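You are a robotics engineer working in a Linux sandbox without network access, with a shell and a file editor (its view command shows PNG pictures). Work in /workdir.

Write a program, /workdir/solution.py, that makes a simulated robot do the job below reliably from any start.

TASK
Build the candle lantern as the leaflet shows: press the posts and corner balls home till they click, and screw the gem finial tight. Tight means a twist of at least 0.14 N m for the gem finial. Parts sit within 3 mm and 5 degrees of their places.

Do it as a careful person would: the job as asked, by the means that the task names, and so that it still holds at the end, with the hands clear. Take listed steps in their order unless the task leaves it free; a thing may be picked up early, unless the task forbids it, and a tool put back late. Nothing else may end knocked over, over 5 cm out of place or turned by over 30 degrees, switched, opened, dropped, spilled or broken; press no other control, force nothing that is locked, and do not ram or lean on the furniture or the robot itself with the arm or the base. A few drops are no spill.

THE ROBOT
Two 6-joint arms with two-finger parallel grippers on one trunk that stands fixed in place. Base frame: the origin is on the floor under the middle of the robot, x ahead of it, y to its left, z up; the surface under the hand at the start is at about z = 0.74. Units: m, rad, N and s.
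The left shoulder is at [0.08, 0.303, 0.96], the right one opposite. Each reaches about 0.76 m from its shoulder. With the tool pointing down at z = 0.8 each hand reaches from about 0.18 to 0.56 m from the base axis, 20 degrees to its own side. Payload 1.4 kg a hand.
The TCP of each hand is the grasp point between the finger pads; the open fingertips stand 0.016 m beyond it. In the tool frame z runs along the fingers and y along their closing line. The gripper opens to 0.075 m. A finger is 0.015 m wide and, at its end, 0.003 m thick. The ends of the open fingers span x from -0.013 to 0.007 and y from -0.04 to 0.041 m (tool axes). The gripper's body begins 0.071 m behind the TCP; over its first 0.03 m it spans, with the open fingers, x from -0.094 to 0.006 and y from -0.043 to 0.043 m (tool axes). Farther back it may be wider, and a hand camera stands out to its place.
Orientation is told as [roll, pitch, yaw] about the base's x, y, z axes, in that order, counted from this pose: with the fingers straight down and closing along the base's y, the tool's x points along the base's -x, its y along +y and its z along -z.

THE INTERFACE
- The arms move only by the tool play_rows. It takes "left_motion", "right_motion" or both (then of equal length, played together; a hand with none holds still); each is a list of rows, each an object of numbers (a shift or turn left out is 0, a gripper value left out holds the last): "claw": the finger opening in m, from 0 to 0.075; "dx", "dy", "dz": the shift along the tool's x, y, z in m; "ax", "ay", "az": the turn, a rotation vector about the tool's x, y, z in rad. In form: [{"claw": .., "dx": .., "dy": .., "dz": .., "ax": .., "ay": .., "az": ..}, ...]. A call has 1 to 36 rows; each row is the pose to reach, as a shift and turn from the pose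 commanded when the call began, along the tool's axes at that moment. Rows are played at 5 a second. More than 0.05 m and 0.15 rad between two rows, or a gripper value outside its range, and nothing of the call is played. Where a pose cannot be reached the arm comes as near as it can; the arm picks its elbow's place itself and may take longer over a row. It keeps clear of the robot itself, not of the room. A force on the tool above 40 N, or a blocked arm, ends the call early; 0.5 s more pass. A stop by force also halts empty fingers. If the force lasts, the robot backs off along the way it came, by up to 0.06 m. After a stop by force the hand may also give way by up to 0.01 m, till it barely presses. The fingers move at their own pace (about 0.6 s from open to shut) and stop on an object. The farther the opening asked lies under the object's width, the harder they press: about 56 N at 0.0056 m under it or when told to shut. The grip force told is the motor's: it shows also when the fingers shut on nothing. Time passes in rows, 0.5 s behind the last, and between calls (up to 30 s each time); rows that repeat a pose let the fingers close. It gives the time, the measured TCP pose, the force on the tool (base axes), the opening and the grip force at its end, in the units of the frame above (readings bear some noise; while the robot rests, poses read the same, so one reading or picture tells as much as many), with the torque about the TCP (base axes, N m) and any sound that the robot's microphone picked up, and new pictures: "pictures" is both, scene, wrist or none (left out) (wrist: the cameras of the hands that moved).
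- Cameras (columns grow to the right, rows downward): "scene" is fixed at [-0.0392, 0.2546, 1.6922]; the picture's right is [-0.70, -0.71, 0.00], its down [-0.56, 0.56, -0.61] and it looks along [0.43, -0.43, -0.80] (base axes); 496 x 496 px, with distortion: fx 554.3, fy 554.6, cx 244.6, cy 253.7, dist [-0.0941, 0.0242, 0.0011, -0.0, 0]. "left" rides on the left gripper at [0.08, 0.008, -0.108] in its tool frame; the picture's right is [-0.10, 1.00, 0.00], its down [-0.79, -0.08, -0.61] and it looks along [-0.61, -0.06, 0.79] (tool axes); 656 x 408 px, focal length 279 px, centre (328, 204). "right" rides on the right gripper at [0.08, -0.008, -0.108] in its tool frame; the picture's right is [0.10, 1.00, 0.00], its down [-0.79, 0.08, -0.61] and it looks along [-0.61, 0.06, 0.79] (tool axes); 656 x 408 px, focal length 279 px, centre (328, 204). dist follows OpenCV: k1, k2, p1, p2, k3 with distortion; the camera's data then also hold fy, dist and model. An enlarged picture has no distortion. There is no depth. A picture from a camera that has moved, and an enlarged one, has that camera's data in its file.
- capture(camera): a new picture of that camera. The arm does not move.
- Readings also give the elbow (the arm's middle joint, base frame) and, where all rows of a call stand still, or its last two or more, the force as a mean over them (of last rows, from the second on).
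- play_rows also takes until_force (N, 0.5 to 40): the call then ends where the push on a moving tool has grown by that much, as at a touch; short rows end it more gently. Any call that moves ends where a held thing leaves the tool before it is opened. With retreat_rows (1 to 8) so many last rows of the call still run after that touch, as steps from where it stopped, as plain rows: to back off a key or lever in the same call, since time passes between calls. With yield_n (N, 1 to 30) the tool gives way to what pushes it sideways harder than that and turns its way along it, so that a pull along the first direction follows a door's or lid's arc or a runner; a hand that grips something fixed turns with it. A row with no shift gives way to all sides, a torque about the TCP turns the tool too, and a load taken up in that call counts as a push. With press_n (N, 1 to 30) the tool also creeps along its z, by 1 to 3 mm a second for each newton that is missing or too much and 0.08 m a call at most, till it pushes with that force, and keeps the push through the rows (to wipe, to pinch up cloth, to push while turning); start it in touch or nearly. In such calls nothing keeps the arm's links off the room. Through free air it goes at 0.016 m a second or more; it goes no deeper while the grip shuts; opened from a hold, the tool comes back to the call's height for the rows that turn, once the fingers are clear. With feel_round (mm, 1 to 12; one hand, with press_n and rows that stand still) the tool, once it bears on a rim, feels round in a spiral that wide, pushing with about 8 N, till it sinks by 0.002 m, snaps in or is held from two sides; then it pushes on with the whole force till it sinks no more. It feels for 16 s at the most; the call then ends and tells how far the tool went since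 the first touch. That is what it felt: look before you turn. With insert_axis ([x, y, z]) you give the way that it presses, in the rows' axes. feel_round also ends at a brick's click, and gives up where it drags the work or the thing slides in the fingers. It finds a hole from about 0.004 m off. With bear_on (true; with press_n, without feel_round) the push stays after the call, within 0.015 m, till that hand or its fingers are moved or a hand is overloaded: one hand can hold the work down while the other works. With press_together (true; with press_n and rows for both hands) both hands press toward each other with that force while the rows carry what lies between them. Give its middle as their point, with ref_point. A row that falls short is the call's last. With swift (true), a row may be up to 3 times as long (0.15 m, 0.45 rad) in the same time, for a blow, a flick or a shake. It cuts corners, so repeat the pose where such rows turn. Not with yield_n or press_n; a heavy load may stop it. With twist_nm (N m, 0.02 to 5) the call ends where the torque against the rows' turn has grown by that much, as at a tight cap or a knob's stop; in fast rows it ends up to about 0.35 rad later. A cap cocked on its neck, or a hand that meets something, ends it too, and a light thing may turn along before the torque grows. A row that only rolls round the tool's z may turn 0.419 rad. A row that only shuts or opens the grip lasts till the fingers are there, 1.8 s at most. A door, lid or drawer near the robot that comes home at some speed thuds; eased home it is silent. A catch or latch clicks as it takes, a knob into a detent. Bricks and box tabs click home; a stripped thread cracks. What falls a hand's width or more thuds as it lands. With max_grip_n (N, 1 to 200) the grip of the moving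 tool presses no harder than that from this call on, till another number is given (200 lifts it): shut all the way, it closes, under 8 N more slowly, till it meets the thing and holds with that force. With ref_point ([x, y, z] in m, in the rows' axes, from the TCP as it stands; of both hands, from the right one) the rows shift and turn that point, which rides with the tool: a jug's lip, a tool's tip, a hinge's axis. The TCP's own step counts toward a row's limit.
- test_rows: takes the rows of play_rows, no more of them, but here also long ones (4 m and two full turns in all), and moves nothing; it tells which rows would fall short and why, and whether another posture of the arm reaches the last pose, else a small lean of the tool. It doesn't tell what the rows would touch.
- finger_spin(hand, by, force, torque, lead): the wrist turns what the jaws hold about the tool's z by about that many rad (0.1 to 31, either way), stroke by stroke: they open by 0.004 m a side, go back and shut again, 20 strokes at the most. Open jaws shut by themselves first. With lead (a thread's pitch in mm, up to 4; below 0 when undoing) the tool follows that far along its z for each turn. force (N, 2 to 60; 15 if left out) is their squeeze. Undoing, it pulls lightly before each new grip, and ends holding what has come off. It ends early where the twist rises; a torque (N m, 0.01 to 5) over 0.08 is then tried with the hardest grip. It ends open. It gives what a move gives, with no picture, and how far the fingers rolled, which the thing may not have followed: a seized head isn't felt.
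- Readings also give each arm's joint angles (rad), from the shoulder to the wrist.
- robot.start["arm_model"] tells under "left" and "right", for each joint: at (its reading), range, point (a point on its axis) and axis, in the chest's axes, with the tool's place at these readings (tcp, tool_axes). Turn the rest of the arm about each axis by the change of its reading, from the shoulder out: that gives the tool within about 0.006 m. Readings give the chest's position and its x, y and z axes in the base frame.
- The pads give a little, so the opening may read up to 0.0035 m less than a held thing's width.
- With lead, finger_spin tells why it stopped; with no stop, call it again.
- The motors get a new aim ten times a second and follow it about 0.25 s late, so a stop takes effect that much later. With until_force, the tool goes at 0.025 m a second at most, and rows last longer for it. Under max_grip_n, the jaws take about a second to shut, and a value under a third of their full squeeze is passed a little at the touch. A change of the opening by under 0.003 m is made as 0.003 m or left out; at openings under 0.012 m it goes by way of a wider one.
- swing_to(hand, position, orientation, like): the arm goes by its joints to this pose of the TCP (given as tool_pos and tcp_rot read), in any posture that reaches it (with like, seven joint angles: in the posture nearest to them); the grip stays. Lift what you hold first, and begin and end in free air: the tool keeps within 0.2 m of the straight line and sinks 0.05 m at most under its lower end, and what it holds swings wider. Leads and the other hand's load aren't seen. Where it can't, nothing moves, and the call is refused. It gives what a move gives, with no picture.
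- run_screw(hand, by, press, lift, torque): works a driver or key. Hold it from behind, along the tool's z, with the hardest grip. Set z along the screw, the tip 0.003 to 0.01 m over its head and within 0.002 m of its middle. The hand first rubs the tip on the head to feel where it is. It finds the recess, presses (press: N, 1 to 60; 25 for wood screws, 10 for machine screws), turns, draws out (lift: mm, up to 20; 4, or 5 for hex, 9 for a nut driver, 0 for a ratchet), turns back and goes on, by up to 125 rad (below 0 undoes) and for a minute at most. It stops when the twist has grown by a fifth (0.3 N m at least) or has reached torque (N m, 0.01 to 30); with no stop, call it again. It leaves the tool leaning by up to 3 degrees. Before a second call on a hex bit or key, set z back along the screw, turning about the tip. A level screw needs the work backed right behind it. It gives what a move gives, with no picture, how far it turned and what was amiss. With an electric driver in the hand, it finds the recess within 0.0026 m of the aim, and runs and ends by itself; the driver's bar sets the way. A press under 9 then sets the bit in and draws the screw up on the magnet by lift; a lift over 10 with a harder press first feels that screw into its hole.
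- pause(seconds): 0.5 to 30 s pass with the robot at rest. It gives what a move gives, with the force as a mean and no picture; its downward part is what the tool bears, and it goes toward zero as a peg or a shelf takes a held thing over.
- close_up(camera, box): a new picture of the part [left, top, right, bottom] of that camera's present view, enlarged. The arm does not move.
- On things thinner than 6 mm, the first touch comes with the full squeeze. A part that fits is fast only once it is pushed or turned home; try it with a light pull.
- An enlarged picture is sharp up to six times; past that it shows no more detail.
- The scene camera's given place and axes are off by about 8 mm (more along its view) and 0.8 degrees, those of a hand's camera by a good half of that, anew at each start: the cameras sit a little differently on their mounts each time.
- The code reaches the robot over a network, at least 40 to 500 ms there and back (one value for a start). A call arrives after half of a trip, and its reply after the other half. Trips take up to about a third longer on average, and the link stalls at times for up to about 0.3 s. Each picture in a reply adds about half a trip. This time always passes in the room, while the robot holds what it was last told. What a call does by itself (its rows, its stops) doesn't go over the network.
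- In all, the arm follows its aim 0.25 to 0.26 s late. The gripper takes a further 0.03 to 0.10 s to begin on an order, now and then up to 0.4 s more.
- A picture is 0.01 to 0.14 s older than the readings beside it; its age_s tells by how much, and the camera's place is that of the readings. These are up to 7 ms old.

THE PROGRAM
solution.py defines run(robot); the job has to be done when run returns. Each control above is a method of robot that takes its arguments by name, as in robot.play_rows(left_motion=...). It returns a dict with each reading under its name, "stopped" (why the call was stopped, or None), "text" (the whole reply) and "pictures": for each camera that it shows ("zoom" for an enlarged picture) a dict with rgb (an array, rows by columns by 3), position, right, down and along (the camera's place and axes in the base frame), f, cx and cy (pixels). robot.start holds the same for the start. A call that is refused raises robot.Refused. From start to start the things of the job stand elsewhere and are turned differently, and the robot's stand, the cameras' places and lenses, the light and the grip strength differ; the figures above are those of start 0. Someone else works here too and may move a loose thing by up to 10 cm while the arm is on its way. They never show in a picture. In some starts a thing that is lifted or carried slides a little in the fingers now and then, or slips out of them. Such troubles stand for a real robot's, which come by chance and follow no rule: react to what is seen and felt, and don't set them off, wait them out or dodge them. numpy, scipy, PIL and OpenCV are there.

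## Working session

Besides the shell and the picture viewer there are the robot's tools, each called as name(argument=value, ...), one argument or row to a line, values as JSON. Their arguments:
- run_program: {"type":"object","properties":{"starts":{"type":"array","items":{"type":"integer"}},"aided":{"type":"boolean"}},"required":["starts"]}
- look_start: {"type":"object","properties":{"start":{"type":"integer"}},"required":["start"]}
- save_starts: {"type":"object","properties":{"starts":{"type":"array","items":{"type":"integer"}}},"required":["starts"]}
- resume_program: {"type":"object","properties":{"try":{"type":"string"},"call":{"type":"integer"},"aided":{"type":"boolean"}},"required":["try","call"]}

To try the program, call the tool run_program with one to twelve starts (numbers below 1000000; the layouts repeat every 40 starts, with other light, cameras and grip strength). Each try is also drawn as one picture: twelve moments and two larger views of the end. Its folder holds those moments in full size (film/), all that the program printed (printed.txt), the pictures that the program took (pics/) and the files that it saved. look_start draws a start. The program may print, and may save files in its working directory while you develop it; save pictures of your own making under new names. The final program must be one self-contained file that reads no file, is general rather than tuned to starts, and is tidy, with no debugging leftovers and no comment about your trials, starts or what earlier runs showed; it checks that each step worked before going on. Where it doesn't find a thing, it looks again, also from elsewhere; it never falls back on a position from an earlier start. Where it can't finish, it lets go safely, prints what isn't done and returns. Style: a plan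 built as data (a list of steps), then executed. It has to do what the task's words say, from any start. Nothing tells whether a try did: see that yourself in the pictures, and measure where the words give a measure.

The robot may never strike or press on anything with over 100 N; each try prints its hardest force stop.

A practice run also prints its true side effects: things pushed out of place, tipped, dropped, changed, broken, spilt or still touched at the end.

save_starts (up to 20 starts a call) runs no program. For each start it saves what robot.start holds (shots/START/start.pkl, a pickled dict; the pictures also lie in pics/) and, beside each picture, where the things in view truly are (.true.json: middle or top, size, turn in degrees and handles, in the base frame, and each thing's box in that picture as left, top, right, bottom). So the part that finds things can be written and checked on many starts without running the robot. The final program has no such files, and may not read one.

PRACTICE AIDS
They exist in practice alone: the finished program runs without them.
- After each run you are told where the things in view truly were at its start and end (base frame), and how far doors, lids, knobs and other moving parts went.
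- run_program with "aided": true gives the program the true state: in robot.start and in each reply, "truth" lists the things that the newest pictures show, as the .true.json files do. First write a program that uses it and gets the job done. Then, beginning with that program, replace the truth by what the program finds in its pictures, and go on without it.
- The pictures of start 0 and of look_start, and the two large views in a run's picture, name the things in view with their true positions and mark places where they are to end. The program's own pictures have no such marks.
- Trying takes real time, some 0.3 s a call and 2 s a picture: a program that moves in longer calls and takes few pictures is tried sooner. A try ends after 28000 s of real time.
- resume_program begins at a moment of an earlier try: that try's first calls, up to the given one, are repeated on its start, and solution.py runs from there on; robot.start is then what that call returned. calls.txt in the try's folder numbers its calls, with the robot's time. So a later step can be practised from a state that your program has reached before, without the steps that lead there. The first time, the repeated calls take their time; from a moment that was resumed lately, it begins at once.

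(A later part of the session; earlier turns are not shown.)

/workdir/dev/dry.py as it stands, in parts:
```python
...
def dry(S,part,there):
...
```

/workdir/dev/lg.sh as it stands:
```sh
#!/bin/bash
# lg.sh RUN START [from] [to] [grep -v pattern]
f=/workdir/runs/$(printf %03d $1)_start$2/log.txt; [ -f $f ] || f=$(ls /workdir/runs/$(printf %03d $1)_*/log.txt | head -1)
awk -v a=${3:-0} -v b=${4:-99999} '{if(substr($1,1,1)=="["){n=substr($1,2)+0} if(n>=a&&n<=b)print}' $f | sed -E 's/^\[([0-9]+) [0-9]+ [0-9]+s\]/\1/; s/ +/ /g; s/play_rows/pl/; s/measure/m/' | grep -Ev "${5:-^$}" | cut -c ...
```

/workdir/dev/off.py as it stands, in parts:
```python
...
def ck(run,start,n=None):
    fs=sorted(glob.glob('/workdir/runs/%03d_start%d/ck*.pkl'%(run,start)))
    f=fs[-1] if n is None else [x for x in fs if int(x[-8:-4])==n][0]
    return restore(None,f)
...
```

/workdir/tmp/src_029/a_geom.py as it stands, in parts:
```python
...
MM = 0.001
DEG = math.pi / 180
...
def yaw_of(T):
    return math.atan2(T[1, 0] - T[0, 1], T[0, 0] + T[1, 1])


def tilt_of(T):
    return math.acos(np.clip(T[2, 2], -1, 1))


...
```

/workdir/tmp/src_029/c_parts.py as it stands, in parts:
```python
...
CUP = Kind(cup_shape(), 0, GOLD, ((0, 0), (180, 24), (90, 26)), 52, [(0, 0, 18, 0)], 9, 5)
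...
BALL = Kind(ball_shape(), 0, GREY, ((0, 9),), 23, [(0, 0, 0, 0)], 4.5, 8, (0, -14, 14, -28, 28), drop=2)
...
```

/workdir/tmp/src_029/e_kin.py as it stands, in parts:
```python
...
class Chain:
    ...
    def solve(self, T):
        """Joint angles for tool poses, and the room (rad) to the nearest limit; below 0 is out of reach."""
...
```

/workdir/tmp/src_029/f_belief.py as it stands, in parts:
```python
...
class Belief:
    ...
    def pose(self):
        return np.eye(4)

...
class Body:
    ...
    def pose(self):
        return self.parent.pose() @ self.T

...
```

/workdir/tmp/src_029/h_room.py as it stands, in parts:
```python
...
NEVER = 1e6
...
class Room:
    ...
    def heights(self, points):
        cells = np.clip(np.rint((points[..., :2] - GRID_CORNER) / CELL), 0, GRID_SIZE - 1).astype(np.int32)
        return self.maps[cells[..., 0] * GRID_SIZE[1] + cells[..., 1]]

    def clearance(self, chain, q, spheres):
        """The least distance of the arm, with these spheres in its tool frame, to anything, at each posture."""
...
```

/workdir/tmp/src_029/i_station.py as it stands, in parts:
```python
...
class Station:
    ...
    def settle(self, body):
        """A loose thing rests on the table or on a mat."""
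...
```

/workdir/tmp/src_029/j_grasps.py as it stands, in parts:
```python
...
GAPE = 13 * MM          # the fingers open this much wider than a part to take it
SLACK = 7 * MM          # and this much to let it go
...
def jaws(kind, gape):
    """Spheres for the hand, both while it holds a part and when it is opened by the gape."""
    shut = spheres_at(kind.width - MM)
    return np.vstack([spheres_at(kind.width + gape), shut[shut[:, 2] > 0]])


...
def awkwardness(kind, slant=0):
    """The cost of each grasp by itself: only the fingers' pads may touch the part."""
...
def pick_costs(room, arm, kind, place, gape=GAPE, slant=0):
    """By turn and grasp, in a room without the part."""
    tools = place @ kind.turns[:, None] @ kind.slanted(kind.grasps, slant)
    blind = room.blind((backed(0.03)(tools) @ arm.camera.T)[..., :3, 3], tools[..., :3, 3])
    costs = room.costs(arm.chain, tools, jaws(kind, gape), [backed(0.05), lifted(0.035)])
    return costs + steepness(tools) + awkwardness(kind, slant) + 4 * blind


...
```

```bash
cd /workdir && W=130 dev/lg.sh 29 12 540 600 'test_rows| (left|right) True|post [0-9] True|plinth True|examine|FRONT'; echo; W=130 dev/lg.sh 29 14 455 505 'test_rows| (left|right) True|post [0-9] True|plinth True|examine|FRONT'
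```

```text
540 m l pane 2 True sup 0.72 seen 0.84 surp 1 moved [ 0.1 -0.1 0. 0.1 -0. -0.2] z2.6
541 pl r 5 [17.5 0.7 16.39 -0.07 0.07 -0. ] F[-1. 0. 2.] T[-0.03 0.12 0.01] w1.9 
542 pl r 2 [ 4.75 -0.02 4.56 -0.02 -0.02 0.03] F[ 1. -0. 2.] T[-0.01 0.09 0.01] w1.9 
542 DOWN [ 0.93 -0.47 58.58 -0.03 -0. -0.19]
543 m r pane 2 True sup 0.69 seen 0.30 surp 11 moved [-0.2 0.6 0. 0.3 0.1 0.7] z1.7
544 m r plinth None sup 0.00 seen 0.00 surp -1 moved [ 0. -0. 0. -0. 0. 0.] z1.8
547 m l plinth None sup 0.00 seen 0.00 surp -1 moved [ 0. 0. 0. -0. 0. -0.] z2.8
550 m l pane 2 True sup 0.63 seen 0.49 surp 0 moved [-0.4 -0.2 0. -0. 0.1 0. ] z2.6
551 pl r 5 [17.93 -0.45 17.1 0.75 -0.18 0.3 ] F[-0. -0. 2.] T[-0.01 0.14 0.07] w1.9 
552 pl r 4 [11.27 0.03 10.46 -0.02 -0. 0.01] F[-1. -1. 1.] T[0.04 0.05 0.1 ] w1.9 
552 DOWN [ 0.51 0.53 19.73 0.31 -0.05 0.29]
553 m r pane 2 None sup 0.71 seen 0.09 surp -1 moved [ 0. 0. 0. -0. -0. 0.] z1.7
554 m r pane 2 None sup 0.79 seen 0.08 surp -1 moved [0. 0. 0. 0. 0. 0.] z1.7
555 m r plinth None sup 0.48 seen 0.02 surp -1 moved [-0. 0. 0. -0. 0. -0.] z1.8
556 m r post 2 None sup 0.03 seen 0.05 surp -1 moved [ 0. 0. 0. -0. 0. 0.] z2.1
558 m l plinth None sup 0.00 seen 0.00 surp -1 moved [ 0. 0. 0. -0. 0. 0.] z2.8
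561 m l pane 2 True sup 0.56 seen 0.31 surp 8 moved [ 1.4 -11.7 1.1 -7.3 -0.9 1.4] z2.7
562 pl r 5 [15.95 0.35 15.3 -3.86 0.64 6.25] F[-4. -0. 9.] T[-0.53 0.42 0.26] w2.2 
563 pl r 13 [-1.07 -4.98 -1.66 1.22 -0.02 -3.09] F[-3. 0. 2.] T[-0.29 0.2 -0.08] w1.9 
563 DOWN [ 2.79 -10.59 1.31 -3.61 -0.83 1.68]
564 m r pane 2 True sup 0.81 seen 0.34 surp 26 moved [ 8.1 1.9 2.5 5.5 -2.7 -2.6] z1.7
565 m r plinth None sup 0.73 seen 0.11 surp -1 moved [ 0. -0. 0. -0. 0. 0.] z1.7
566 m r post 2 None sup 0.00 seen 0.00 surp -1 moved [-0. -0. 0. 0. 0. 0.] z2.1
568 m l plinth None sup 0.00 seen 0.00 surp -1 moved [ 0. 0. 0. -0. -0. 0.] z2.8
571 m l pane 2 True sup 0.68 seen 0.18 surp 2 moved [-8.9 -0.4 -4.5 -0.1 3.6 0.1] z3.0
571 IN [ 1.37 -7.73 -1.51 1.5 0.21 -0.36]
572 pl r 2 [0. 0. 0. 0. 0. 0.] F[-1. 0. 2.] T[-0.01 0.03 0.04] w10.0 
573 pl r 9 [-28.91 3.14 -64.04 -0.05 -0.24 -0.7 ] F[-0. -1. -2.] T[-0.01 -0.07 0.04] w10.0 
574 m r plinth None sup 0.68 seen 0.04 surp -1 moved [ 0. 0. 0. 0. 0. -0.] z1.8
575 m r pane 2 True sup 0.82 seen 0.26 surp 2 moved [-0.6 -1.2 -1. -2. -0.1 0.2] z2.6
576 m l plinth None sup 0.00 seen 0.00 surp -1 moved [ 0. -0. 0. 0. -0. 0.] z2.9
577 m l pane 2 True sup 0.86 seen 0.30 surp 6 moved [-2.1 -3.2 -3.7 13. 0.6 -1.1] z3.1
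577 SEATED [True, True] [-0.02 -0.38 -3.71 11.03 0.28 0.16]
577 TROUBLE right lattice pane : the pane 2 does not sit in its seat
578 pl l 25 [ 268.2 -337.88 -466.08 -85.54 -6.78 -134. ] F[1. 2. 2.] T[-0.02 -0.01 -0.02] w13.8 
579 FETCH pane 2 right cost 2.2 tilt 16 [-17.2 0. 81.45] slant 0
580 pl r 7 [ 11.05 -26.12 8.05 -5.82 35.83 5.1 ] F[-2. 0. 0.] T[ 0.01 0. -0.06] w15.9 
581 m r pane 2 True sup 0.60 seen 0.53 surp 11 moved [ -3.4 -12.1 -1.2 -1.7 -0.4 0.7] z2.1
583 pl r 3 [ 4.35 -8.92 15.02 0.72 0.33 -1.16] F[6. 2. 1.] T[-0.08 0.08 -0.07] w15.9 
584 pl r 1 [ 1.27 0.01 -0.23 0.58 -0.07 -0.34] F[2. 1. 1.] T[0.03 0.04 0.01] w15.9 
585 m r pane 2 False sup 0.22 seen 0.37 surp -1 moved [ 0. 0. 0. -0. -0. -0.] z2.0
587 pl r 2 [ -3.6 7.62 -12.26 -1.17 0.06 1.35] F[-1. 0. -2.] T[-0.01 -0.08 0.04] w15.9 
587 TROUBLE right lattice pane : the pane 2 is not where it should be
589 pl r 17 [-37. 50.62 -87.12 14.86 31.84 -97.75] F[-5. -4. -2.] T[ 0.08 0.05 -0.04] w15.9 
590 m r plinth None sup 0.47 seen 0.21 surp -1 moved [ 0. -0. 0. -0. -0. -0.] z1.0
590 m r rack True sup 0.78 seen 0.25 surp 3 moved [-2.1 -1.2 -1.5 -0. 0.3 -0.2] z1.0
590 m r tray None sup 0.50 seen 0.36 surp -1 moved [-0. 0. -0. -0. -0. -0.] z1.0
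591 m r pane 2 True sup 0.75 seen 0.41 surp 10 moved [ 0.4 2.4 -0.1 -3.6 -0.1 0.6] z4.5
592 FETCH pane 2 right cost 7.3 tilt 14 [-17.2 0. 81.45] slant 0
593 pl r 16 [ -8.13 25.94 102.29 -10.64 -27.76 96.1 ] F[6. 0. 1.] T[0.04 0.05 0.11] w15.9 
594 m r pane 2 False sup 0.21 seen 0.40 surp -1 moved [-0. -0. 0. -0. 0. -0.] z2.1
596 pl r 1 [-0.9 0.38 0.99 -0.75 -0.45 0.53] F[1. 1. 0.] T[-0.05 0.04 -0.01] w15.9 
596 TROUBLE right lattice pane : the pane 2 is not where it should be
598 pl r 12 [ 25.05 -77.56 -105.65 -8.16 6.43 -70.59] F[ 1. 0. -1.] T[-0.03 -0.04 -0.01] w15.9 
599 m r rack True sup 0.79 seen 0.13 surp 6 moved [ 1.1 -3. -1.6 -0.1 0.2 -0.4] z1.0
599 m r tray None sup 0.40 seen 0.34 surp -1 moved [ 0. 0. 0. 0. 0. -0.] z1.0
600 m r pane 2 True sup 0.72 seen 0.24 surp 15 moved [ 4.2 18.4 0.8 -5.1 -0.3 -0.6] z4.5

455 pl l 13 [ 0.8 -0.82 -2.45 0.03 0.13 -0.03] F[-0. -1. -1.] T[ 0.03 -0.04 0. ] w2.2 
455 DOWN [-0.55 0.35 87.43 0.01 0.29 -0.13]
456 m l pane 1 True sup 0.70 seen 0.50 surp 3 moved [-0.1 0.3 -0.1 0.1 0.1 0.4] z1.7
463 m r pane 1 True sup 0.49 seen 0.74 surp 1 moved [ 0.5 -0.2 -0.3 -0.1 -0.4 -0.1] z3.4
464 pl l 5 [ 6.18 0.34 27.25 0.26 0.14 0.31] F[-0. -1. 1.] T[-0.03 0.01 0.03] w2.2 
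465 pl l 2 [ 1.18 -0.02 4.14 0. 0.01 0.01] F[ 1. -1. 2.] T[ 0.02 0.01 -0.01] w2.2 
465 DOWN [-0.58 0.89 60.62 0.03 -0.32 0.24]
466 m l pane 1 True sup 0.71 seen 0.36 surp 1 moved [-0.2 0. -0.1 0. 0.2 0.2] z1.8
473 m r pane 1 True sup 0.57 seen 0.59 surp 1 moved [ 0.7 -0.1 -0. -0. -0.4 0. ] z3.4
474 pl l 5 [ 5.96 -0.17 21.57 0.14 0.29 0.17] F[ 0. -0. 1.] T[0.04 0.07 0.04] w2.2 
475 pl l 4 [ 4.51 -0.21 16.63 -0. 0. 0.01] F[ 0. -1. 1.] T[0.02 0.04 0. ] w2.2 
475 DOWN [ 0.59 0.64 21.32 0.11 -0.24 0.14]
476 m l pane 1 True sup 0.77 seen 0.15 surp 1 moved [-0.3 -0. -0.1 -0. 0.2 0.2] z1.8
478 m l post 1 None sup 0.88 seen 0.07 surp -1 moved [0. 0. 0. 0. 0. 0.] z3.0
483 m r pane 1 True sup 0.59 seen 0.25 surp 2 moved [ 1.4 -0.6 -0.1 -0.3 -0.8 -0.1] z3.1
484 pl l 5 [ 5.83 -0.4 20.47 0.01 0.66 0.09] F[-1. -0. 2.] T[-0.02 -0.06 -0.01] w2.2 
484 DOWN [ 1.19 0.12 0.24 -0.24 -0.35 0.18]
485 m l pane 1 None sup 0.85 seen 0.03 surp -1 moved [ 0. -0. 0. -0. -0. -0.] z1.8
486 m l pane 1 None sup 0.82 seen 0.04 surp -1 moved [-0. 0. -0. -0. -0. -0.] z1.8
488 m l post 1 None sup 0.00 seen 0.00 surp -1 moved [-0. 0. 0. 0. 0. 0.] z2.7
493 m r pane 1 None sup 0.70 seen 0.07 surp -1 moved [ 0. 0. -0. -0. -0. -0.] z3.0
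493 IN [ 0.85 0.01 -0.03 -0.27 -0.37 0.22]
494 pl l 2 [0. 0. 0. 0. 0. 0.] F[-0. 0. 1.] T[-0.01 0.04 -0.03] w10.1 
495 pl l 8 [ -8.48 1.97 -57.36 -0.24 -0.21 -0.06] F[-3. 1. -1.] T[ 0.04 -0.1 0.03] w10.1 
497 m l pane 1 True sup 0.75 seen 0.28 surp 0 moved [ 0.4 0.6 -0.1 0. -0.2 0.2] z2.1
499 m r pane 1 True sup 0.55 seen 0.14 surp 20 moved [-4.3 2.3 -0.5 -0.2 -0.4 0. ] z3.0
499 SEATED [True, True] [-3.82 2.93 -0.59 -0.18 -0.54 0.12]
499 TROUBLE left lattice pane : the pane 1 does not sit in its seat
500 pl r 24 [ 168.53 133.5 -552.15 77.29 29.08 134.02] F[-3. 6. -4.] T[-0.02 -0.04 0.06] w14.5 
501 FETCH pane 1 left cost 5.3 tilt 25 [ 9.73 0. 80.67] slant 0
502 pl l 4 [ -3.94 -0.81 -14.58 -0.06 -13.57 0.08] F[ 5. -1. 2.] T[ 0.01 0.09 -0.05] w16.1 
503 m l pane 1 True sup 0.81 seen 0.37 surp 0 moved [-0.4 -0.3 -0.3 0. 0.1 -0. ] z2.1
505 pl l 3 [ 2.91 0.33 16.59 0.31 0.08 -0.06] F[-0. 0. 2.] T[0.02 0.08 0. ] w16.1 
```

```bash
cd /workdir && cat dev/dry.py dev/off.py tmp/g5.py; W=150 dev/lg.sh 29 13 985 1040 'test_rows| (left|right) True|FRONT' | grep -v '^[0-9]* pl' | tail -60 | uniq | head -70
```

```text
# dry run of the grasp planning on a checkpoint
exec(open('/workdir/dev/off.py').read())
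def log(*a):print('    ',*a)
Arm.reaches=lambda s,p:True
def _travel(S,arm,T,claw=None):arm.sense(arm.chain.tool(arm.joints_for(T)[0]))
Station.travel=_travel
def take(S,arm,part,grasp,gape=0,slant=0):
    if part.parent in S.arms:part.parent.held=None
    S.travel(arm,raised(part.pose()@grasp,.04));part.put(arm,inv(grasp),IN_SEAT,IN_SEAT);arm.held=part;arm.opening=part.kind.width
Handler.pick=take;Handler.check_hold=lambda *a:None
def _ho(S,giver,options,costs):
    g=S.meet(giver,options,costs);part=giver.held;rel=part.T@g
    print('     hand-over: hole in taker',inv(g)[:3,2],'rel z',rel[:3,2],'rel y',rel[:3,1],'at',part.pose()[:3,3]);take(S,S.other(giver),part,g)
Handler.hand_over=_ho
def _pd(S,arm,choices=None):
    part=arm.held;kind=part.kind
    choices=choices or S.ways_down(arm,[(p,f) for a,f in((kind.rests[0],0),(part.pose(),20)) for p in stands(S.room(),[arm],S.front,kind,a)])
    c=S.choose(choices);print('     put down at',c.details[:3,3],'tilt %.0f'%(tilt_of(c.details)/DEG),'cost %.1f'%c.cost);arm.held=None;part.put(S.belief,c.details,IN_SEAT)
Handler.put_down=_pd
def dry(S,part,there):
    t=time.process_time();kind=part.kind
    S.__dict__.setdefault('front',S.rack.T[0,3]-.19);S.shunned=[]
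    for k in range(7):
        arm=next((a for a in S.arms if a.held),None)
        try:
            if not arm:S.fetch([part],there);continue
            c=place_costs(S.room(),arm,kind,there@kind.turns,inv(part.T)[None])[:,0]
            if not(c.min()>REGRASP+3 and S.regrasp(arm,there,c.min())):
                print('     PLACE',arm.name,'%.1f'%c.min(),'%.1fs'%(time.process_time()-t));arm.held=None;return True
        except Trouble as e:print('     TROUBLE',e);break
    for a in S.arms:a.held=None
# offline loader with checkpoints
import os,pickle,glob,json,time
os.chdir('/workdir/tmp')
for f in sorted(glob.glob('/workdir/src/*.py'))+['/workdir/dev/hook.py']:exec(compile(open(f).read(),f,'exec'))
def ck(run,start,n=None):
    fs=sorted(glob.glob('/workdir/runs/%03d_start%d/ck*.pkl'%(run,start)))
    f=fs[-1] if n is None else [x for x in fs if int(x[-8:-4])==n][0]
    return restore(None,f)
def runpic(run,name):
    f=glob.glob('/workdir/runs/%03d_*%s/pics/%s*.json'%(run[0],'start%d'%run[1],name))
    f=[x for x in f if 'true' not in x][0];d=json.load(open(f));d['rgb']=cv2.imread(f[:-5]+'.png')[:,:,::-1];return d
def callpic(run,start,n):
    d='/workdir/runs/%03d_start%d/'%(run,start)
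    calls=[l.split() for l in open(d+'calls.txt') if l[0].isdigit()]
    ns=[int(c[0]) for c in calls if c[3] in('capture','close_up')]
    fs=sorted((f for f in glob.glob(d+'pics/*.png') if not os.path.basename(f).startswith('000')),key=lambda f:int(os.path.basename(f).split('_')[0]))
    f=fs[ns.index(n)-len(ns)];j=json.load(open(f[:-4]+'.json'));j['rgb']=cv2.imread(f)[:,:,::-1];return j
exec(open('/workdir/dev/dry.py').read())
for run,st,k in((27,14,10),(27,8,10),(27,13,10),(27,12,6),(26,12,10)):
    fs=sorted(glob.glob('/workdir/runs/%03d_start%d/ck*.pkl'%(run,st)));S=ck(run,st,int(fs[min(k,len(fs)-1)][-8:-4]))
    step=PLAN[S.done];loose=[b for b in S.located() if b.kind is step.kind and b not in S.seated.values()];print(st,step.name,[(b.name,b.pose()[:3,3]) for b in loose])
    dry(S,loose[0],S.plinth.pose()@step.seat)
995 m r ball 3 True sup 0.81 seen 0.94 surp 3 moved [-1.4 -0.8 -1.6 3.7 1.8 2.2] z4.5
999 m r ball 3 True sup 0.76 seen 0.94 surp 1 moved [-0.5 0.5 -0.8 1.5 1.3 1.3] z4.5
1007 m r ball 3 True sup 0.77 seen 0.65 surp 0 moved [-0.4 0.2 0.2 -0.6 1.1 0.3] z4.5
1008 m r ball 3 True sup 0.77 seen 0.65 surp 0 moved [-0.1 0. 0.1 0.6 0.3 -0.1] z4.5
1008 PLACE costs [1.54 1.55 1.58]
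1011 m r ball 3 True sup 0.79 seen 0.65 surp 0 moved [ 0. -0. -0. 0. -0.1 -0.2] z4.5
1013 m l ball 3 True sup 0.74 seen 0.72 surp 19 moved [-1.2 -3.4 -0. 7.8 -1.9 3. ] z4.5
1013 INSPECT [-0.17 -0.02 -0.99]
1014 m r ball 3 True sup 0.80 seen 0.69 surp 0 moved [ 0. 0. -0.1 -0.2 -0.2 -0. ] z4.5
1014 PLACE costs [1.12 1.12 1.12]
1018 m r ball 3 True sup 0.82 seen 0.69 surp 0 moved [ 0.1 0.1 -0.1 -0.2 0.2 0.2] z4.5
1019 m r frame True sup 0.94 seen 0.67 surp 0 moved [-0.2 0.7 0.1 0. 0. 0.1] z1.7
1019 ALIGN [ 0.37 0.69 21.34 0.36 -0.28 0.86] doubt 0.50
1021 m r ball 3 True sup 0.73 seen 0.69 surp 0 moved [-0. -0. 0. -0.2 0.2 0.1] z4.5
1022 m r frame True sup 0.93 seen 0.63 surp 0 moved [-0.1 0. 0.1 -0. -0. 0. ] z1.6
1022 ALIGN [-1. 0.33 3.9 -0.16 0.46 0.18] doubt 0.46
1024 m r ball 3 True sup 0.71 seen 0.69 surp 0 moved [ 0. 0. -0. -0.2 0.2 0.1] z4.5
1025 m r frame True sup 0.93 seen 0.63 surp 0 moved [ 0.2 -0.1 0.3 0. -0. -0. ] z1.6
1025 ALIGN [-0.4 0.55 5.59 -0.34 0.56 0.24] doubt 0.43
1026 DOWN [ 0.25 0.17 1.87 -0.08 -0.12 -0.21]
1027 PUSHED 12 [-0.35 0.35 2.06 -0.3 -0.63 -0.48] False
1028 PUSHED 20 [-0.55 0.49 0.44 -0.76 -0.97 -0.81] True
1029 m r ball 3 True sup 0.81 seen 0.70 surp 0 moved [-0. 0. 0.1 -0.4 0.3 0.2] z4.5
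1030 m r frame True sup 0.91 seen 0.63 surp 2 moved [-0.2 0.5 0.3 0. -0.1 0.1] z1.5
1030 IN [-0.52 0.01 0.27 -1.12 -0.35 -0.64]
1033 m r frame True sup 0.93 seen 0.65 surp 0 moved [ 0. 0.1 -0.1 -0. 0. 0.1] z1.7
1034 m r ball 3 True sup 0.75 seen 0.94 surp 1 moved [ 0.4 0.5 -0. -0.1 0.1 -0.1] z4.5
1034 SEATED [True] [ 0.19 0.32 0.1 -0.06 0.06 -0. ]
1034 CHECKPOINT near right ball
1034 TROUBLE near right ball : no hand can take the ball 4
1034 rack room [491. 130. 757.6] yaw 1 tilt 0
1034 tray room [ 441.9 -379.6 756. ] yaw -0 tilt 0
1034 frame plinth [ 361.8 -159.6 871.2] yaw 7 tilt 0
1034 roof room [ 596.8 -518.2 775.8] yaw 43 tilt 9
1034 cup plinth [ 362.2 -160.5 772.1] yaw 7 tilt 0
1034 candle cup [ 361.5 -160.7 797.5] yaw -83 tilt 0
1034 finial room [ 378.5 -456.8 759.4] yaw 14 tilt 0
1034 ball 1 frame [ 420.8 -206.4 884.2] yaw 52 tilt 0
1034 ball 2 frame [ 408.5 -100.2 885.2] yaw -83 tilt 0
1034 ball 3 frame [ 303.2 -112.7 884. ] yaw 82 tilt 0
1034 ball 4 room [ 313.8 -362.5 746.9] yaw 1 tilt 129
1034 post 1 plinth [ 406.5 -104.8 808.5] yaw -84 tilt 0
1034 post 2 plinth [ 417.9 -204.2 809.4] yaw 7 tilt 0
1034 post 3 plinth [ 307.2 -116.2 808.4] yaw -81 tilt 0
1034 post 4 plinth [ 318.6 -215.8 809.4] yaw -83 tilt 0
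1034 mirror plinth [ 413.3 -154.8 808.9] yaw 97 tilt 1
1034 pane 1 plinth [ 356.4 -111.5 809.3] yaw -174 tilt 2
1034 pane 2 plinth [ 368.8 -210.4 810.3] yaw 7 tilt 0
1034 pane 3 plinth [ 312.8 -166.6 808.8] yaw 97 tilt 1
```

```bash
cd /workdir && cat > tmp/g6.py <<'E'
exec(open('/workdir/dev/dry.py').read())
S=ck(29,13);b=S.bodies['ball 4'];print(b.pose(),'centre',b.pose()[:3,3]);print('tray',S.bodies['tray'].pose()[:3,3],yaw_of(S.bodies['tray'].pose())/DEG)
S.settle(b);print(b.pose()[:3,3])
room=S.room(without=[b])
for arm in S.arms:
  for gape in(GAPE,SLACK):
    c=pick_costs(room,arm,BALL,b.pose(),gape);print(arm.name,gape,(c<NEVER).sum(),c.min())
arm=S.arms[0];tools=(b.pose()@BALL.turns[:,None]@BALL.grasps).reshape(-1,4,4);q,r=arm.chain.solve(tools);ok=(r>.07)&(tools[:,2,2]<-.8)&(np.tile(awkwardness(BALL),24)<NEVER)
f=room.clearance(arm.chain,q[ok],jaws(BALL,SLACK));print(ok.sum(),np.sort(f)[-10:]/MM)
print(room.heights(np.array([b.pose()[:3,3]+(x,0,0) for x in np.arange(-.02,.021,.005)]))[:,0])
S=ck(29,5);b=S.bodies['cup'];print(b.pose(),tilt_of(b.pose())/DEG)
room=S.room(without=[b])
for arm in S.arms:
  tools=(b.pose()@CUP.turns[:,None]@CUP.grasps).reshape(-1,4,4);q,r=arm.chain.solve(tools);ok=(r>.07)&(np.tile(awkwardness(CUP),24)<NEVER)
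  for gape in(GAPE,SLACK):
    c=pick_costs(room,arm,CUP,b.pose(),gape);print(arm.name,gape,(c<NEVER).sum(),c.min())
    f=room.clearance(arm.chain,q[ok],jaws(CUP,gape));print(ok.sum(),np.sort(f)[-10:]/MM)
E
python tmp/g6.py; grep -h "FETCH cup" runs/02[3-6]_start5/log.txt; grep -h "examine ball 4\|ball 4 True" runs/029_start13/log.txt | head
```

```text
[[-0.18 -0.73  0.66  0.31]
 [-0.72  0.56  0.41 -0.36]
 [-0.67 -0.4  -0.63  0.75]
 [ 0.    0.    0.    1.  ]] centre [ 0.31 -0.36  0.75]
tray [ 0.44 -0.38  0.74] -0.1078010344428649
[ 0.31 -0.36  0.75]
right 0.013000000000000001 0 1000000.0081398283
right 0.007 0 1000000.0081398283
left 0.013000000000000001 0 1000000.0081398283
left 0.007 0 1000000.0081398283
233 [-6.2  -6.16 -6.08 -5.99 -5.99 -5.79 -5.53 -5.5  -5.41 -5.33]
[0.74 0.75 0.75 0.75 0.75 0.75 0.75 0.75 0.75]
[[ 0.99  0.11 -0.12  0.2 ]
 [-0.08  0.97  0.22 -0.25]
 [ 0.14 -0.21  0.97  0.74]
 [ 0.    0.    0.    1.  ]] 14.61372829212569
right 0.013000000000000001 0 1000000.005873667
161 [-13.75 -12.68 -11.21 -10.16  -9.45  -7.51  -7.    -5.53  -4.03  -3.75]
right 0.007 0 1000000.005873667
161 [-13.75 -12.68 -11.21  -9.45  -9.45  -7.51  -7.    -5.53  -3.76  -3.75]
left 0.013000000000000001 0 1000000.005873667
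56 [-43.19 -43.11 -38.16 -36.45 -28.33 -23.73 -21.08 -17.26  -7.51  -5.53]
left 0.007 0 1000000.005873667
56 [-42.37 -38.16 -35.7  -32.63 -27.58 -22.98 -21.08 -17.26  -7.51  -5.53]
[64 104 41s] FETCH cup right cost 16.9 tilt 11 [ 1.87 -0.5  22.8 ]
[76 117 45s] FETCH cup right cost 16.8 tilt 10 [ 1.93  0.   22.8 ]
[88 130 49s] FETCH cup right cost 16.8 tilt 10 [ 1.93  0.   22.8 ]
[100 143 53s] FETCH cup right cost 16.8 tilt 10 [ 1.93  0.   22.8 ]
[112 156 56s] FETCH cup right cost 16.8 tilt 10 [ 1.93  0.   22.8 ]
[127 172 60s] FETCH cup right cost 16.8 tilt 10 [ 1.93  0.   22.8 ]
[139 184 64s] FETCH cup right cost 16.8 tilt 10 [ 1.93  0.   22.8 ]
[151 197 67s] FETCH cup right cost 16.8 tilt 10 [ 1.93  0.   22.8 ]
[163 210 70s] FETCH cup right cost 16.8 tilt 10 [ 1.93  0.   22.8 ]
[175 222 74s] FETCH cup right cost 16.8 tilt 10 [ 1.93  0.   22.8 ]
[187 236 78s] FETCH cup right cost 16.8 tilt 10 [ 1.93  0.   22.8 ]
[204 256 84s] FETCH cup right cost 16.8 tilt 10 [ 1.93  0.   22.8 ]
[66 108 45s] FETCH cup right cost 16.9 tilt 13 [ 1.67  0.97 22.8 ]
[44 88 34s]   examine ball 4 sup 0.71 seen 0.94 col 1.00 [ 0.31 -0.36  0.75] tilt 129/0
```

```bash
cd /workdir && grep -n "tray" runs/029_start13/log.txt | cut -c1-150 | grep -v "None sup 0.00" | head -50; grep -h -o "roof board middle[^;]*" runs/029_start13/*.txt | head -2; python - <<'E'
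import json,glob
for f in glob.glob('/workdir/shots/13/pics/*true.json')[:3]:
    d=json.load(open(f));d=d if isinstance(d,list) else d.get('things',d)
    for t in d:
        if 'board' in str(t) or 'tray' in str(t):print(f[-25:],str(t)[:250])
E
```

```text
17:[17 36 10s]   examine tray sup 0.61 seen 0.39 col 0.63 [0.51 0.11 0.75] tilt 0/0
18:[17 36 10s]   examine tray sup 0.28 seen 0.14 col 0.80 [0.15 0.06 0.76] tilt 0/0
19:[17 36 10s]   examine tray sup 0.27 seen 0.49 col 0.67 [0.3  0.11 0.75] tilt 0/0
32:[28 63 23s]   examine tray sup 0.67 seen 0.82 col 0.53 [ 0.51 -0.38  0.76] tilt 1/0
33:[28 63 23s]   examine tray sup 0.50 seen 0.48 col 0.52 [ 0.36 -0.38  0.76] tilt 0/0
46:[39 80 32s]   examine tray sup 0.37 seen 0.45 col 0.53 [0.45 0.14 0.75] tilt 0/0
58:[48 96 35s]   examine tray sup 0.26 seen 0.54 col 0.63 [0.52 0.11 0.76] tilt 0/0
59:[48 96 35s]   examine tray sup 0.18 seen 0.32 col 0.50 [ 0.5  -0.44  0.74] tilt 0/0
65:[52 103 35s]   examine tray sup 0.62 seen 0.64 col 0.50 [ 0.5  -0.38  0.76] tilt 0/0
70:[55 108 36s]   examine tray sup 0.16 seen 0.06 col 0.70 [ 0.49 -0.34  0.76] tilt 0/0
81:[63 121 37s]   examine tray sup 0.72 seen 0.71 col 0.47 [ 0.51 -0.38  0.76] tilt 1/0
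87:[67 128 38s]   examine tray sup 0.35 seen 0.40 col 0.72 [0.17 0.4  0.77] tilt 0/0
88:[67 128 38s]   examine tray sup 0.28 seen 0.55 col 0.47 [0.51 0.1  0.77] tilt 1/0
99:[75 144 39s]   examine tray sup 0.00 seen 0.00 col 0.83 [0.55 0.14 0.76] tilt 0/0
100:[75 144 39s]   examine tray sup 0.00 seen 0.00 col 0.87 [0.43 0.01 0.76] tilt 0/0
101:[75 144 39s]   examine tray sup 0.08 seen 0.09 col 0.70 [0.44 0.27 0.76] tilt 0/0
102:[75 144 39s]   examine tray sup 0.00 seen 0.00 col 0.91 [ 0.44 -0.14  0.76] tilt 0/0
108:[79 153 40s]   examine tray sup 0.64 seen 0.41 col 0.63 [ 0.44 -0.37  0.76] tilt 0/0
109:[79 153 40s]   examine tray sup 0.41 seen 0.31 col 0.50 [0.45 0.04 0.76] tilt 0/0
110:[79 153 40s]   examine tray sup 0.00 seen 0.00 col 0.77 [ 0.62 -0.12  0.76] tilt 0/0
116:[82 159 40s] TROUBLE plinth within reach : cannot find the tray
120:[85 164 42s]   examine tray sup 0.78 seen 0.47 col 0.57 [ 0.45 -0.38  0.76] tilt 0/0
121:[85 164 42s]   examine tray sup 0.53 seen 0.04 col 0.80 [ 0.6  -0.28  0.76] tilt 0/0
127:[89 173 43s]   examine tray sup 0.15 seen 0.19 col 0.67 [0.6  0.   0.76] tilt 0/0
128:[89 173 43s]   examine tray sup 0.71 seen 0.60 col 0.54 [ 0.5  -0.37  0.76] tilt 0/0
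134:[93 182 44s]   examine tray sup 0.70 seen 0.63 col 0.43 [ 0.49 -0.38  0.76] tilt 0/0
140:[97 188 45s]   examine tray sup 0.40 seen 0.47 col 0.55 [0.45 0.11 0.77] tilt 1/0
146:[101 197 46s]   examine tray sup 0.67 seen 0.46 col 0.67 [ 0.44 -0.38  0.76] tilt 0/0
511:[414 603 97s]   measure r tray None sup 0.63 seen 0.36 surp -1 moved [ 0. -0.  0.  0.  0. -0.] z1.0
1236:[1034 1356 263s]     tray room [ 441.9 -379.6  756. ] yaw -0 tilt 0
```

```bash
cd /workdir && cat src/d_vision.py
```

```text
# ---------------------------------------------------------------------------
# Pictures and the fitting of shapes to them
# ---------------------------------------------------------------------------

DIRECTIONS = 12
GLARE = 238


class Lens:
    """A camera's pinhole data and its place as the robot reads it."""

    def __init__(self, data):
        self.height, self.width = np.shape(data["rgb"])[:2]
        self.f, self.centre = float(data["f"]), np.float32([data["cx"], data["cy"]]) - 0.5
        axes = np.array([data["right"], data["down"], data["along"]]).T
        self.read_pose = pose(data["position"], Rotation.from_matrix(axes).as_matrix())

    def project(self, points):
        return points[..., :2] / np.maximum(points[..., 2:], 1e-3) * self.f + self.centre

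    def rays(self, pixels):
        flat = (np.asarray(pixels, float) - self.centre) / self.f
        return unit(np.concatenate([flat, np.ones(flat.shape[:-1] + (1,))], -1))

    def shows(self, points, border=3):
        u, v = np.moveaxis(self.project(points), -1, 0)
        return ((points[..., 2] > 0.03) & (u > border) & (v > border)
                & (u < self.width - 1 - border) & (v < self.height - 1 - border))


class Picture(Lens):
    """One picture with the edge maps derived from it."""

    def __init__(self, data, level=160.0):
        super().__init__(data)
        self.level = level
        self.rgb = np.asarray(data["rgb"], np.float32)
        self.soft = cv2.GaussianBlur(self.rgb, (0, 0), 0.8)
        wide = cv2.GaussianBlur(self.rgb, (0, 0), 1.2)
        self.slopes = [cv2.Sobel(wide, cv2.CV_32F, 1 - k, k) / 8 for k in (0, 1)]
        steepness = np.sqrt((self.slopes[0] ** 2 + self.slopes[1] ** 2).mean(2))
        self.floor = float(np.clip(2.2 * np.median(steepness), 1.5, 4.0))
        self.maps = {}

    def sample(self, pixels):
        pixels = np.asarray(pixels, np.float32)
        return cv2.remap(self.soft, pixels.reshape(len(pixels), -1, 2), None, cv2.INTER_LINEAR,
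                         borderMode=cv2.BORDER_REPLICATE).reshape(pixels.shape[:-1] + (3,))

    def share(self, tint, pixels):
        """The share of the pixels (last axis but one) that have this tint."""
        if tint not in self.maps:
            red, _, blue = np.moveaxis(self.soft, 2, 0)
            warmth, light = (red - blue) / (red + blue + 10), self.soft.mean(2) / self.level
            self.maps[tint] = (warmth > tint[0]) & (warmth < tint[1]) & (light > tint[2]) & (light < tint[3])
        u, v = np.moveaxis(np.rint(pixels).astype(np.int32), -1, 0)
        inside = (u >= 0) & (v >= 0) & (u < self.width) & (v < self.height)
        return (self.maps[tint].take(v * self.width + u, mode="clip") & inside).sum(-1) / np.maximum(inside.sum(-1), 1)

    def edge_maps(self, slack):
        """Per direction, how well an edge within about slack pixels stands out from its surroundings."""
        if 0 not in self.maps:
            xx, yy, xy = ((a * b).mean(2) for a, b in ((self.slopes[0],) * 2, (self.slopes[1],) * 2, self.slopes))
            root = np.sqrt((xx - yy) ** 2 + 4 * xy ** 2)
            strength = root / (root + self.floor ** 2)
            angle = np.arctan2(2 * xy, xx - yy)
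            self.maps[0] = np.array([strength * np.maximum(np.cos(angle - 2 * math.pi * k / DIRECTIONS), 0) ** 4
                                     for k in range(DIRECTIONS)], np.float32)
        if slack not in self.maps:
            disc = cv2.getStructuringElement(cv2.MORPH_ELLIPSE, (2 * (slack // 2) + 1,) * 2)
            near = [cv2.GaussianBlur(cv2.dilate(m, disc), (0, 0), 0.5 * slack) for m in self.maps[0]]
            self.maps[slack] = np.array([m - 0.5 * cv2.blur(m, (8 * slack + 15,) * 2) for m in near])
        return self.maps[slack]

    def edge_score(self, slack, pixels, directions):
        u, v = np.rint(pixels[..., 0]).astype(np.int32), np.rint(pixels[..., 1]).astype(np.int32)
        inside = (u >= 0) & (v >= 0) & (u < self.width) & (v < self.height)
        index = (directions * self.height + v) * self.width + u
        return self.edge_maps(slack).take(index, mode="clip") * inside


def direction_bins(normals):
    return np.rint(np.arctan2(normals[..., 1], normals[..., 0]) * DIRECTIONS / math.pi).astype(np.int32) % DIRECTIONS


class Outline:
    """The edges of a shape at pose T that a camera can see, as they would lie in a picture."""

    def __init__(self, picture, camera, shape, T, screens=(), limit=500):
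        self.picture = picture
        eye, to_camera = camera[:3, 3], inv(camera)
        own_eye = moved(inv(T), eye)
        points, tangents, weights, dark = shape.edges(own_eye)
        self.whole = weights.sum()
        keep = np.flatnonzero(picture.shows(moved(to_camera @ T, points), 5))
        keep = keep[~shape.hides(own_eye, points[keep])]
        for screen, place, margin in screens:
            keep = keep[~screen.hides(moved(inv(place), eye), moved(inv(place) @ T, points[keep]), margin)]
        self.seen = weights[keep].sum()
        everywhere = picture.project(moved(to_camera @ T, points[keep])).astype(np.float32)
        if len(keep) > limit:
            keep = keep[np.linspace(0, len(keep) - 1, limit).astype(int)]
        self.points, self.weights, self.dark = points[keep], weights[keep], dark[keep]
        world = moved(T, self.points)
        c = moved(to_camera, world)
        self.pixels = picture.project(c)
        lens = np.zeros((len(c), 2, 3))
        lens[:, 0, 0] = lens[:, 1, 1] = 1
        lens[:, :, 2] = -c[:, :2] / c[:, 2:]
        self.scale = picture.f / c[:, 2]
        lens = lens * self.scale[:, None, None] @ to_camera[:3, :3]
        self.flow = np.concatenate([lens, np.cross((world - T[:3, 3])[:, None], lens)], 2)
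        along = np.einsum("nij,nj->ni", lens, tangents[keep] @ T[:3, :3].T)
        self.weights = self.weights * np.clip(1.5 * np.linalg.norm(along, axis=1) / self.scale, 0, 1)
        self.along = unit(along)
        self.normals = self.along[:, ::-1] * [1, -1]
        self.jacobian = np.einsum("ni,nij->nj", self.normals, self.flow)
        aside, ahead = (np.abs(np.float32(way) @ everywhere.T - np.float32((way * self.pixels).sum(1))[:, None])
                        for way in (self.normals, self.along))
        crowded = ((aside > 0.6) & (aside < 3) & (ahead < 0.5 * shape.spacing * MM * self.scale[:, None])).any(1)
        self.weights = self.weights * np.where(crowded, 0.25, 1)

    def candidates(self, reach):
        """Offsets and strengths of the picture's edges on a line across each point, and whether glare hides them."""
        steps = np.arange(-reach - 2, reach + 3.0)
        pixels = (self.pixels[:, None, None] + steps[:, None, None] * self.normals[:, None, None]
                  + np.array([-2.0, 0, 2])[:, None] * self.along[:, None, None])
        colours = self.picture.sample(pixels)
        across = (colours[:, 2:] - colours[:, :-2]).mean(2) / 2
        lengthwise = (colours[:, 1:-1, 2] - colours[:, 1:-1, 0]) / 4
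        steep = np.sqrt((across ** 2).mean(2))
        left, mid, right = steep[:, :-2], steep[:, 1:-1], steep[:, 2:]
        offsets = steps[2:-2] + np.clip(0.5 * (left - right) / np.minimum(left - 2 * mid + right, -1e-6), -0.5, 0.5)
        strength = mid ** 2 / (mid ** 2 + self.picture.floor ** 2 + 6 * (lengthwise[:, 1:-1] ** 2).mean(2))
        wrong_side = self.dark[:, None] * across[:, 1:-1].sum(2) > 0
        strength = strength * ((mid > left) & (mid >= right)) * np.where(wrong_side, 0.15, 1)
        glare = colours[:, np.abs(steps) < 4].min((1, 2, 3)) > GLARE
        return offsets, strength * (0.6 + 0.4 * mid / (mid.max(1, keepdims=True) + 1e-6)), glare


class Fit:
    """A fitted pose; info is what the pictures alone tell about it, around the point T nudged by pull."""

    def __init__(self, T, info=None, pull=None, support=0.0, seen=0.0, length=0.0, surprise=0.0):
        self.T, self.info, self.pull, self.support, self.seen, self.length = T, info, pull, support, seen, length
        self.score = support - 0.004 * surprise
        self.evidence = length * (self.score - 0.4)


def rough_steps(outlines, cov, wanted):
    """The few most promising steps from the outlines' pose, by a coarse-to-fine random search."""
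    flow = np.concatenate([o.flow for o in outlines])
    values, vectors = np.linalg.eigh(cov)
    root = vectors * np.sqrt(np.maximum(values, 0))
    _, travel, axes = np.linalg.svd((flow @ root).reshape(-1, 6) / math.sqrt(len(flow)), full_matrices=False)
    root = root @ axes.T
    slack = 2
    while np.prod(np.maximum(2.2 * travel / slack, 1)) > 3000:
        slack *= 2
    rng = np.random.default_rng(0)
    cells = np.prod(np.maximum(2.2 * travel / slack, 1))
    draws = rng.normal(size=(int(200 + 3 * cells), 6)) * np.where(travel > slack / 3, 1.25, 0)
    draws[0] = 0
    while True:
        score = 0
        for o in outlines:
            shifts = (draws @ (o.flow @ root).reshape(-1, 6).T).astype(np.float32).reshape(len(draws), -1, 2)
            score = score + o.picture.edge_score(slack, o.pixels + shifts, direction_bins(o.normals)) @ o.weights
        score = score / sum(o.weights.sum() for o in outlines) - 0.004 * (draws ** 2).sum(1)
        draws, best = draws[np.argsort(-score)], []
        while len(draws) and len(best) < (wanted if slack == 1 else 12):
            best.append(draws[0])
            draws = draws[np.linalg.norm((draws - draws[0]) * travel, axis=1) > max(2.5, slack)]
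        if slack == 1:
            return [root @ z for z in best]
        jitter = rng.normal(size=(150, 1, 6)) * np.minimum(0.45 * slack / np.maximum(travel, 1e-9), 0.8)
        jitter[0] = 0
        draws, slack = (np.array(best) + jitter).reshape(-1, 6), slack // 2


def refine(pictures, camera, shape, start, prior, cov, screens):
    """Pulls the shape's edges onto the pictures' edges, from a start within a few pixels."""
    T, stiffness = start, np.linalg.inv(cov)
    for widths in ((2.0, 1.6, 1.3, 1.0), (1.0, 0.8, 0.8, 0.8)):
        outlines = [o for o in (Outline(p, camera, shape, T, screens) for p in pictures) if len(o.points) > 3]
        if not outlines:
            return Fit(T)
        offsets, strength, glare = (np.concatenate(part) for part in zip(*(o.candidates(6) for o in outlines)))
        jacobian, weights, scale = (np.concatenate([getattr(o, name) for o in outlines])
                                    for name in ("jacobian", "weights", "scale"))
        variance = (0.4 ** 2 + (0.08 * MM * scale) ** 2) * max(4, weights.sum() / 30)
        step, away = np.zeros(6), gap(T, prior)
        for width in widths:
            misfit = offsets - (jacobian @ step)[:, None]
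            match = strength * np.exp(-0.5 * misfit ** 2 / (width ** 2 + (0.1 * MM * scale[:, None]) ** 2))
            share = match / (match.sum(1, keepdims=True) + 0.15)
            trust = weights * share.sum(1) / variance
            target = (share * offsets).sum(1) / np.maximum(share.sum(1), 1e-9)
            info, pull = jacobian.T * trust @ jacobian, jacobian.T @ (trust * target)
            step = np.linalg.solve(info + stiffness, pull - stiffness @ away)
        T = nudged(T, step)
    telling = weights * np.where(glare, 0.2, 1)
    length, away = sum(o.seen for o in outlines), gap(T, prior)
    return Fit(T, info, pull - info @ step, telling @ match.max(1) / telling.sum(), min(1.0, length / outlines[0].whole),
               length * telling.sum() / weights.sum(), away @ stiffness @ away)


def fit_shape(pictures, camera, shape, T, cov, screens=(), tries=3):
    """The pose near T (covariance cov) at which the shape explains the pictures best."""
    outlines = [o for o in (Outline(p, camera, shape, T, screens, 200) for p in pictures) if len(o.points) > 3]
    if not outlines:
        return Fit(T)
    fits = [refine(pictures, camera, shape, nudged(T, step), T, cov, screens)
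            for step in rough_steps(outlines, cov, tries)]
    return max(fits, key=lambda fit: fit.score)


def sightings(picture, camera, kind, rests, allowed):
    """(score, pose) of the best places on the table at which the picture shows such a thing, for each way to lie."""
    eye, axes = camera[:3, 3], camera[:3, :3]
    size = kind.radius * picture.f / (1.15 * (eye[2] - TABLE))
    slack = int(np.clip(2 ** round(math.log2(size / 9)), 1, 8))
    floor = TABLE + (0 if kind in FLAT else MAT / 2)
    pixels = np.mgrid[0:picture.width:slack, 0:picture.height:slack].reshape(2, -1).T
    rays, tiles = picture.rays(pixels) @ axes.T, np.floor(pixels / (0.4 * picture.f)) @ [1, 100]
    found = []
    for number, rest in enumerate(rests):
        spots = eye + rays * (floor + moved(rest, kind.middle)[2] - eye[2]) / np.minimum(rays[:, 2:], -0.05)
        usable = allowed(spots)
        for tile in np.unique(tiles[usable]):
            here = spots[usable & (tiles == tile)]
            shifts = np.float32((here - here.mean(0)) @ axes)[:, None]
            for yaw in kind.yaws(rest, 1.3 * slack / min(size, 90)):
                T = pose(here.mean(0), (yawed(yaw) @ rest)[:3, :3]) @ pose(-kind.middle)
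                score = placings(picture, inv(camera) @ T, kind, shifts, slack)
                for _ in range(3):
                    best = score.argmax()
                    found.append((score[best], number, pose(here[best] - here.mean(0)) @ T))
                    score[np.linalg.norm(here - here[best], axis=1) < 0.7 * kind.radius] = 0
    kept = []
    for score, number, T in sorted(found, key=lambda entry: -entry[0])[:300]:
        middle = moved(T, kind.middle)
        if score > 0 and all(number != n or np.linalg.norm(middle - m) > 0.7 * kind.radius for _, _, n, m in kept):
            kept.append((score, T, number, middle))
    return [entry[:2] for entry in kept]


def placings(picture, view, kind, shifts, slack):
    """How well edges and colour match a thing at this pose in the camera's frame, for each of the shifts."""
    core, score = np.float32(moved(view, kind.core)), np.zeros(len(shifts))
    likely = picture.share(kind.tint, picture.project(core[::4] + shifts)) > 0.3
    if likely.any():
        eye = inv(view)[:3, 3]
        points, tangents, weights, _ = kind.shape.edges(eye)
        marks = np.searchsorted(np.cumsum(weights), (np.arange(60) + 0.5) / 60 * weights.sum())
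        marks = marks[~kind.shape.hides(eye, points[marks])]
        seen = np.float32(moved(view, points[marks]))
        along = picture.project(seen + MM * tangents[marks] @ view[:3, :3].T) - picture.project(seen)
        edges = picture.edge_score(slack, picture.project(seen + shifts[likely]), direction_bins(along[:, ::-1] * [1, -1]))
        colour = picture.share(kind.tint, picture.project(core + shifts[likely]))
        score[likely] = (edges.mean(1) + 0.1) * np.minimum(1.25 * colour, 1)
    return score


def ball_attitudes(picture, camera, T):
    """The two likeliest poses of a ball at T that turn its hole towards the camera, if any do."""
    view = inv(camera) @ T
    steps = np.arange(3000) + 0.5
    ways = np.c_[np.cos(2.4 * steps), np.sin(2.4 * steps), 1 - steps / 1500]
    ways[:, :2] *= np.sqrt(1 - ways[:, 2:] ** 2)
    ways = ways[ways @ unit(view[:3, 3]) < -0.25]
    first = unit(np.cross(ways, (0.6, 0.8, 0)))
    angles = np.linspace(0, 2 * math.pi, 20, endpoint=False)[:, None, None]
    ring = (np.cos(angles) * first + np.sin(angles) * np.cross(ways, first)).transpose(1, 0, 2)
    hole, lip, flat, rim = (picture.project(view[:3, 3] + (8 * ways[:, None] + radius * ring) * MM)
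                            for radius in (2, 3.7, 6.2, 8.26))
    slack = 4 if picture.f / view[2, 3] > 3 / MM else 2
    edges = sum(picture.edge_score(slack, circle, direction_bins(
        (np.roll(circle, 1, 1) - np.roll(circle, -1, 1))[..., ::-1] * [1, -1])).mean(1) for circle in (lip, rim)) / 2
    inside, around = (picture.sample(circle).mean(2) for circle in (hole, flat))
    contrast = np.abs(around.mean(1) - inside.mean(1)) / (around.mean(1) + inside.mean(1) + 10)
    score, found = edges + np.minimum(contrast, 0.25) - around.std(1) / around.mean(1), []
    while len(found) < 2 and score.max() > 0.35:
        way = ways[score.argmax()]
        swing = Rotation.align_vectors([-camera[:3, :3] @ way], [T[:3, 2]])[0]
        found.append(pose(T[:3, 3], swing.as_matrix() @ T[:3, :3]))
        score[ways @ way > 0.97] = 0
    return found


def hole_score(picture, camera, holed, blank):
    """How well the edges of a ball's hole show, less the unevenness of the flat around it."""
    ring = np.array([(r * math.cos(a), r * math.sin(a), -8) for r in (5.2, 6.2, 7.2) for a in np.arange(24) * 15 * DEG])
    flat = picture.sample(picture.project(moved(inv(camera) @ holed.T, ring * MM))).mean(1)
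    gain = (holed.support * holed.length - blank.support * blank.length) / max(holed.length - blank.length, 20)
    return gain - 1.5 * min(flat.std() / flat.mean(), 0.15)


def fit_part(picture, camera, body, T, cov, screens, tries=3):
    """As fit_shape; but the thing may also lie at an echo of that pose, and a ball may have its hole anywhere else."""
    fit = blank = fit_shape([picture], camera, body.shape, T, cov, screens, tries)
    if body.kind and fit.support < 0.8:
        echoes = [fit_shape([picture], camera, body.shape, fit.T @ echo, spread(3 * MM, 0.7 * DEG), screens, 2)
                  for echo in body.kind.echoes]
        fit = max([fit] + [echo for echo in echoes if echo.support > fit.support + 0.1], key=lambda entry: entry.evidence)
    if body.kind is not BALL or fit.seen < 0.3:
        return fit
    sight, options = unit(camera[:3, 3] - T[:3, 3]), []
    if sight @ T[:3, 2] < -0.2:
        swing = Rotation.align_vectors([UP if sight[2] > 0.4 else sight], [T[:3, 2]])[0].as_matrix()
        blank = fit_shape([picture], camera, body.shape, pose(T[:3, 3], swing @ T[:3, :3]), cov, screens, tries)
        hidden = fit.length < blank.length + 20
        options.append((0.25 if hidden else hole_score(picture, camera, fit, blank) + 0.12, fit))
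    for there in ball_attitudes(picture, camera, max(fit, blank, key=lambda entry: entry.evidence).T):
        holed = fit_shape([picture], camera, body.shape, there, spread(0.5 * MM, 4 * DEG), screens, 1)
        options.append((hole_score(picture, camera, holed, blank), holed))
    return max(options + [(0.24, blank)], key=lambda option: option[0])[1]
```

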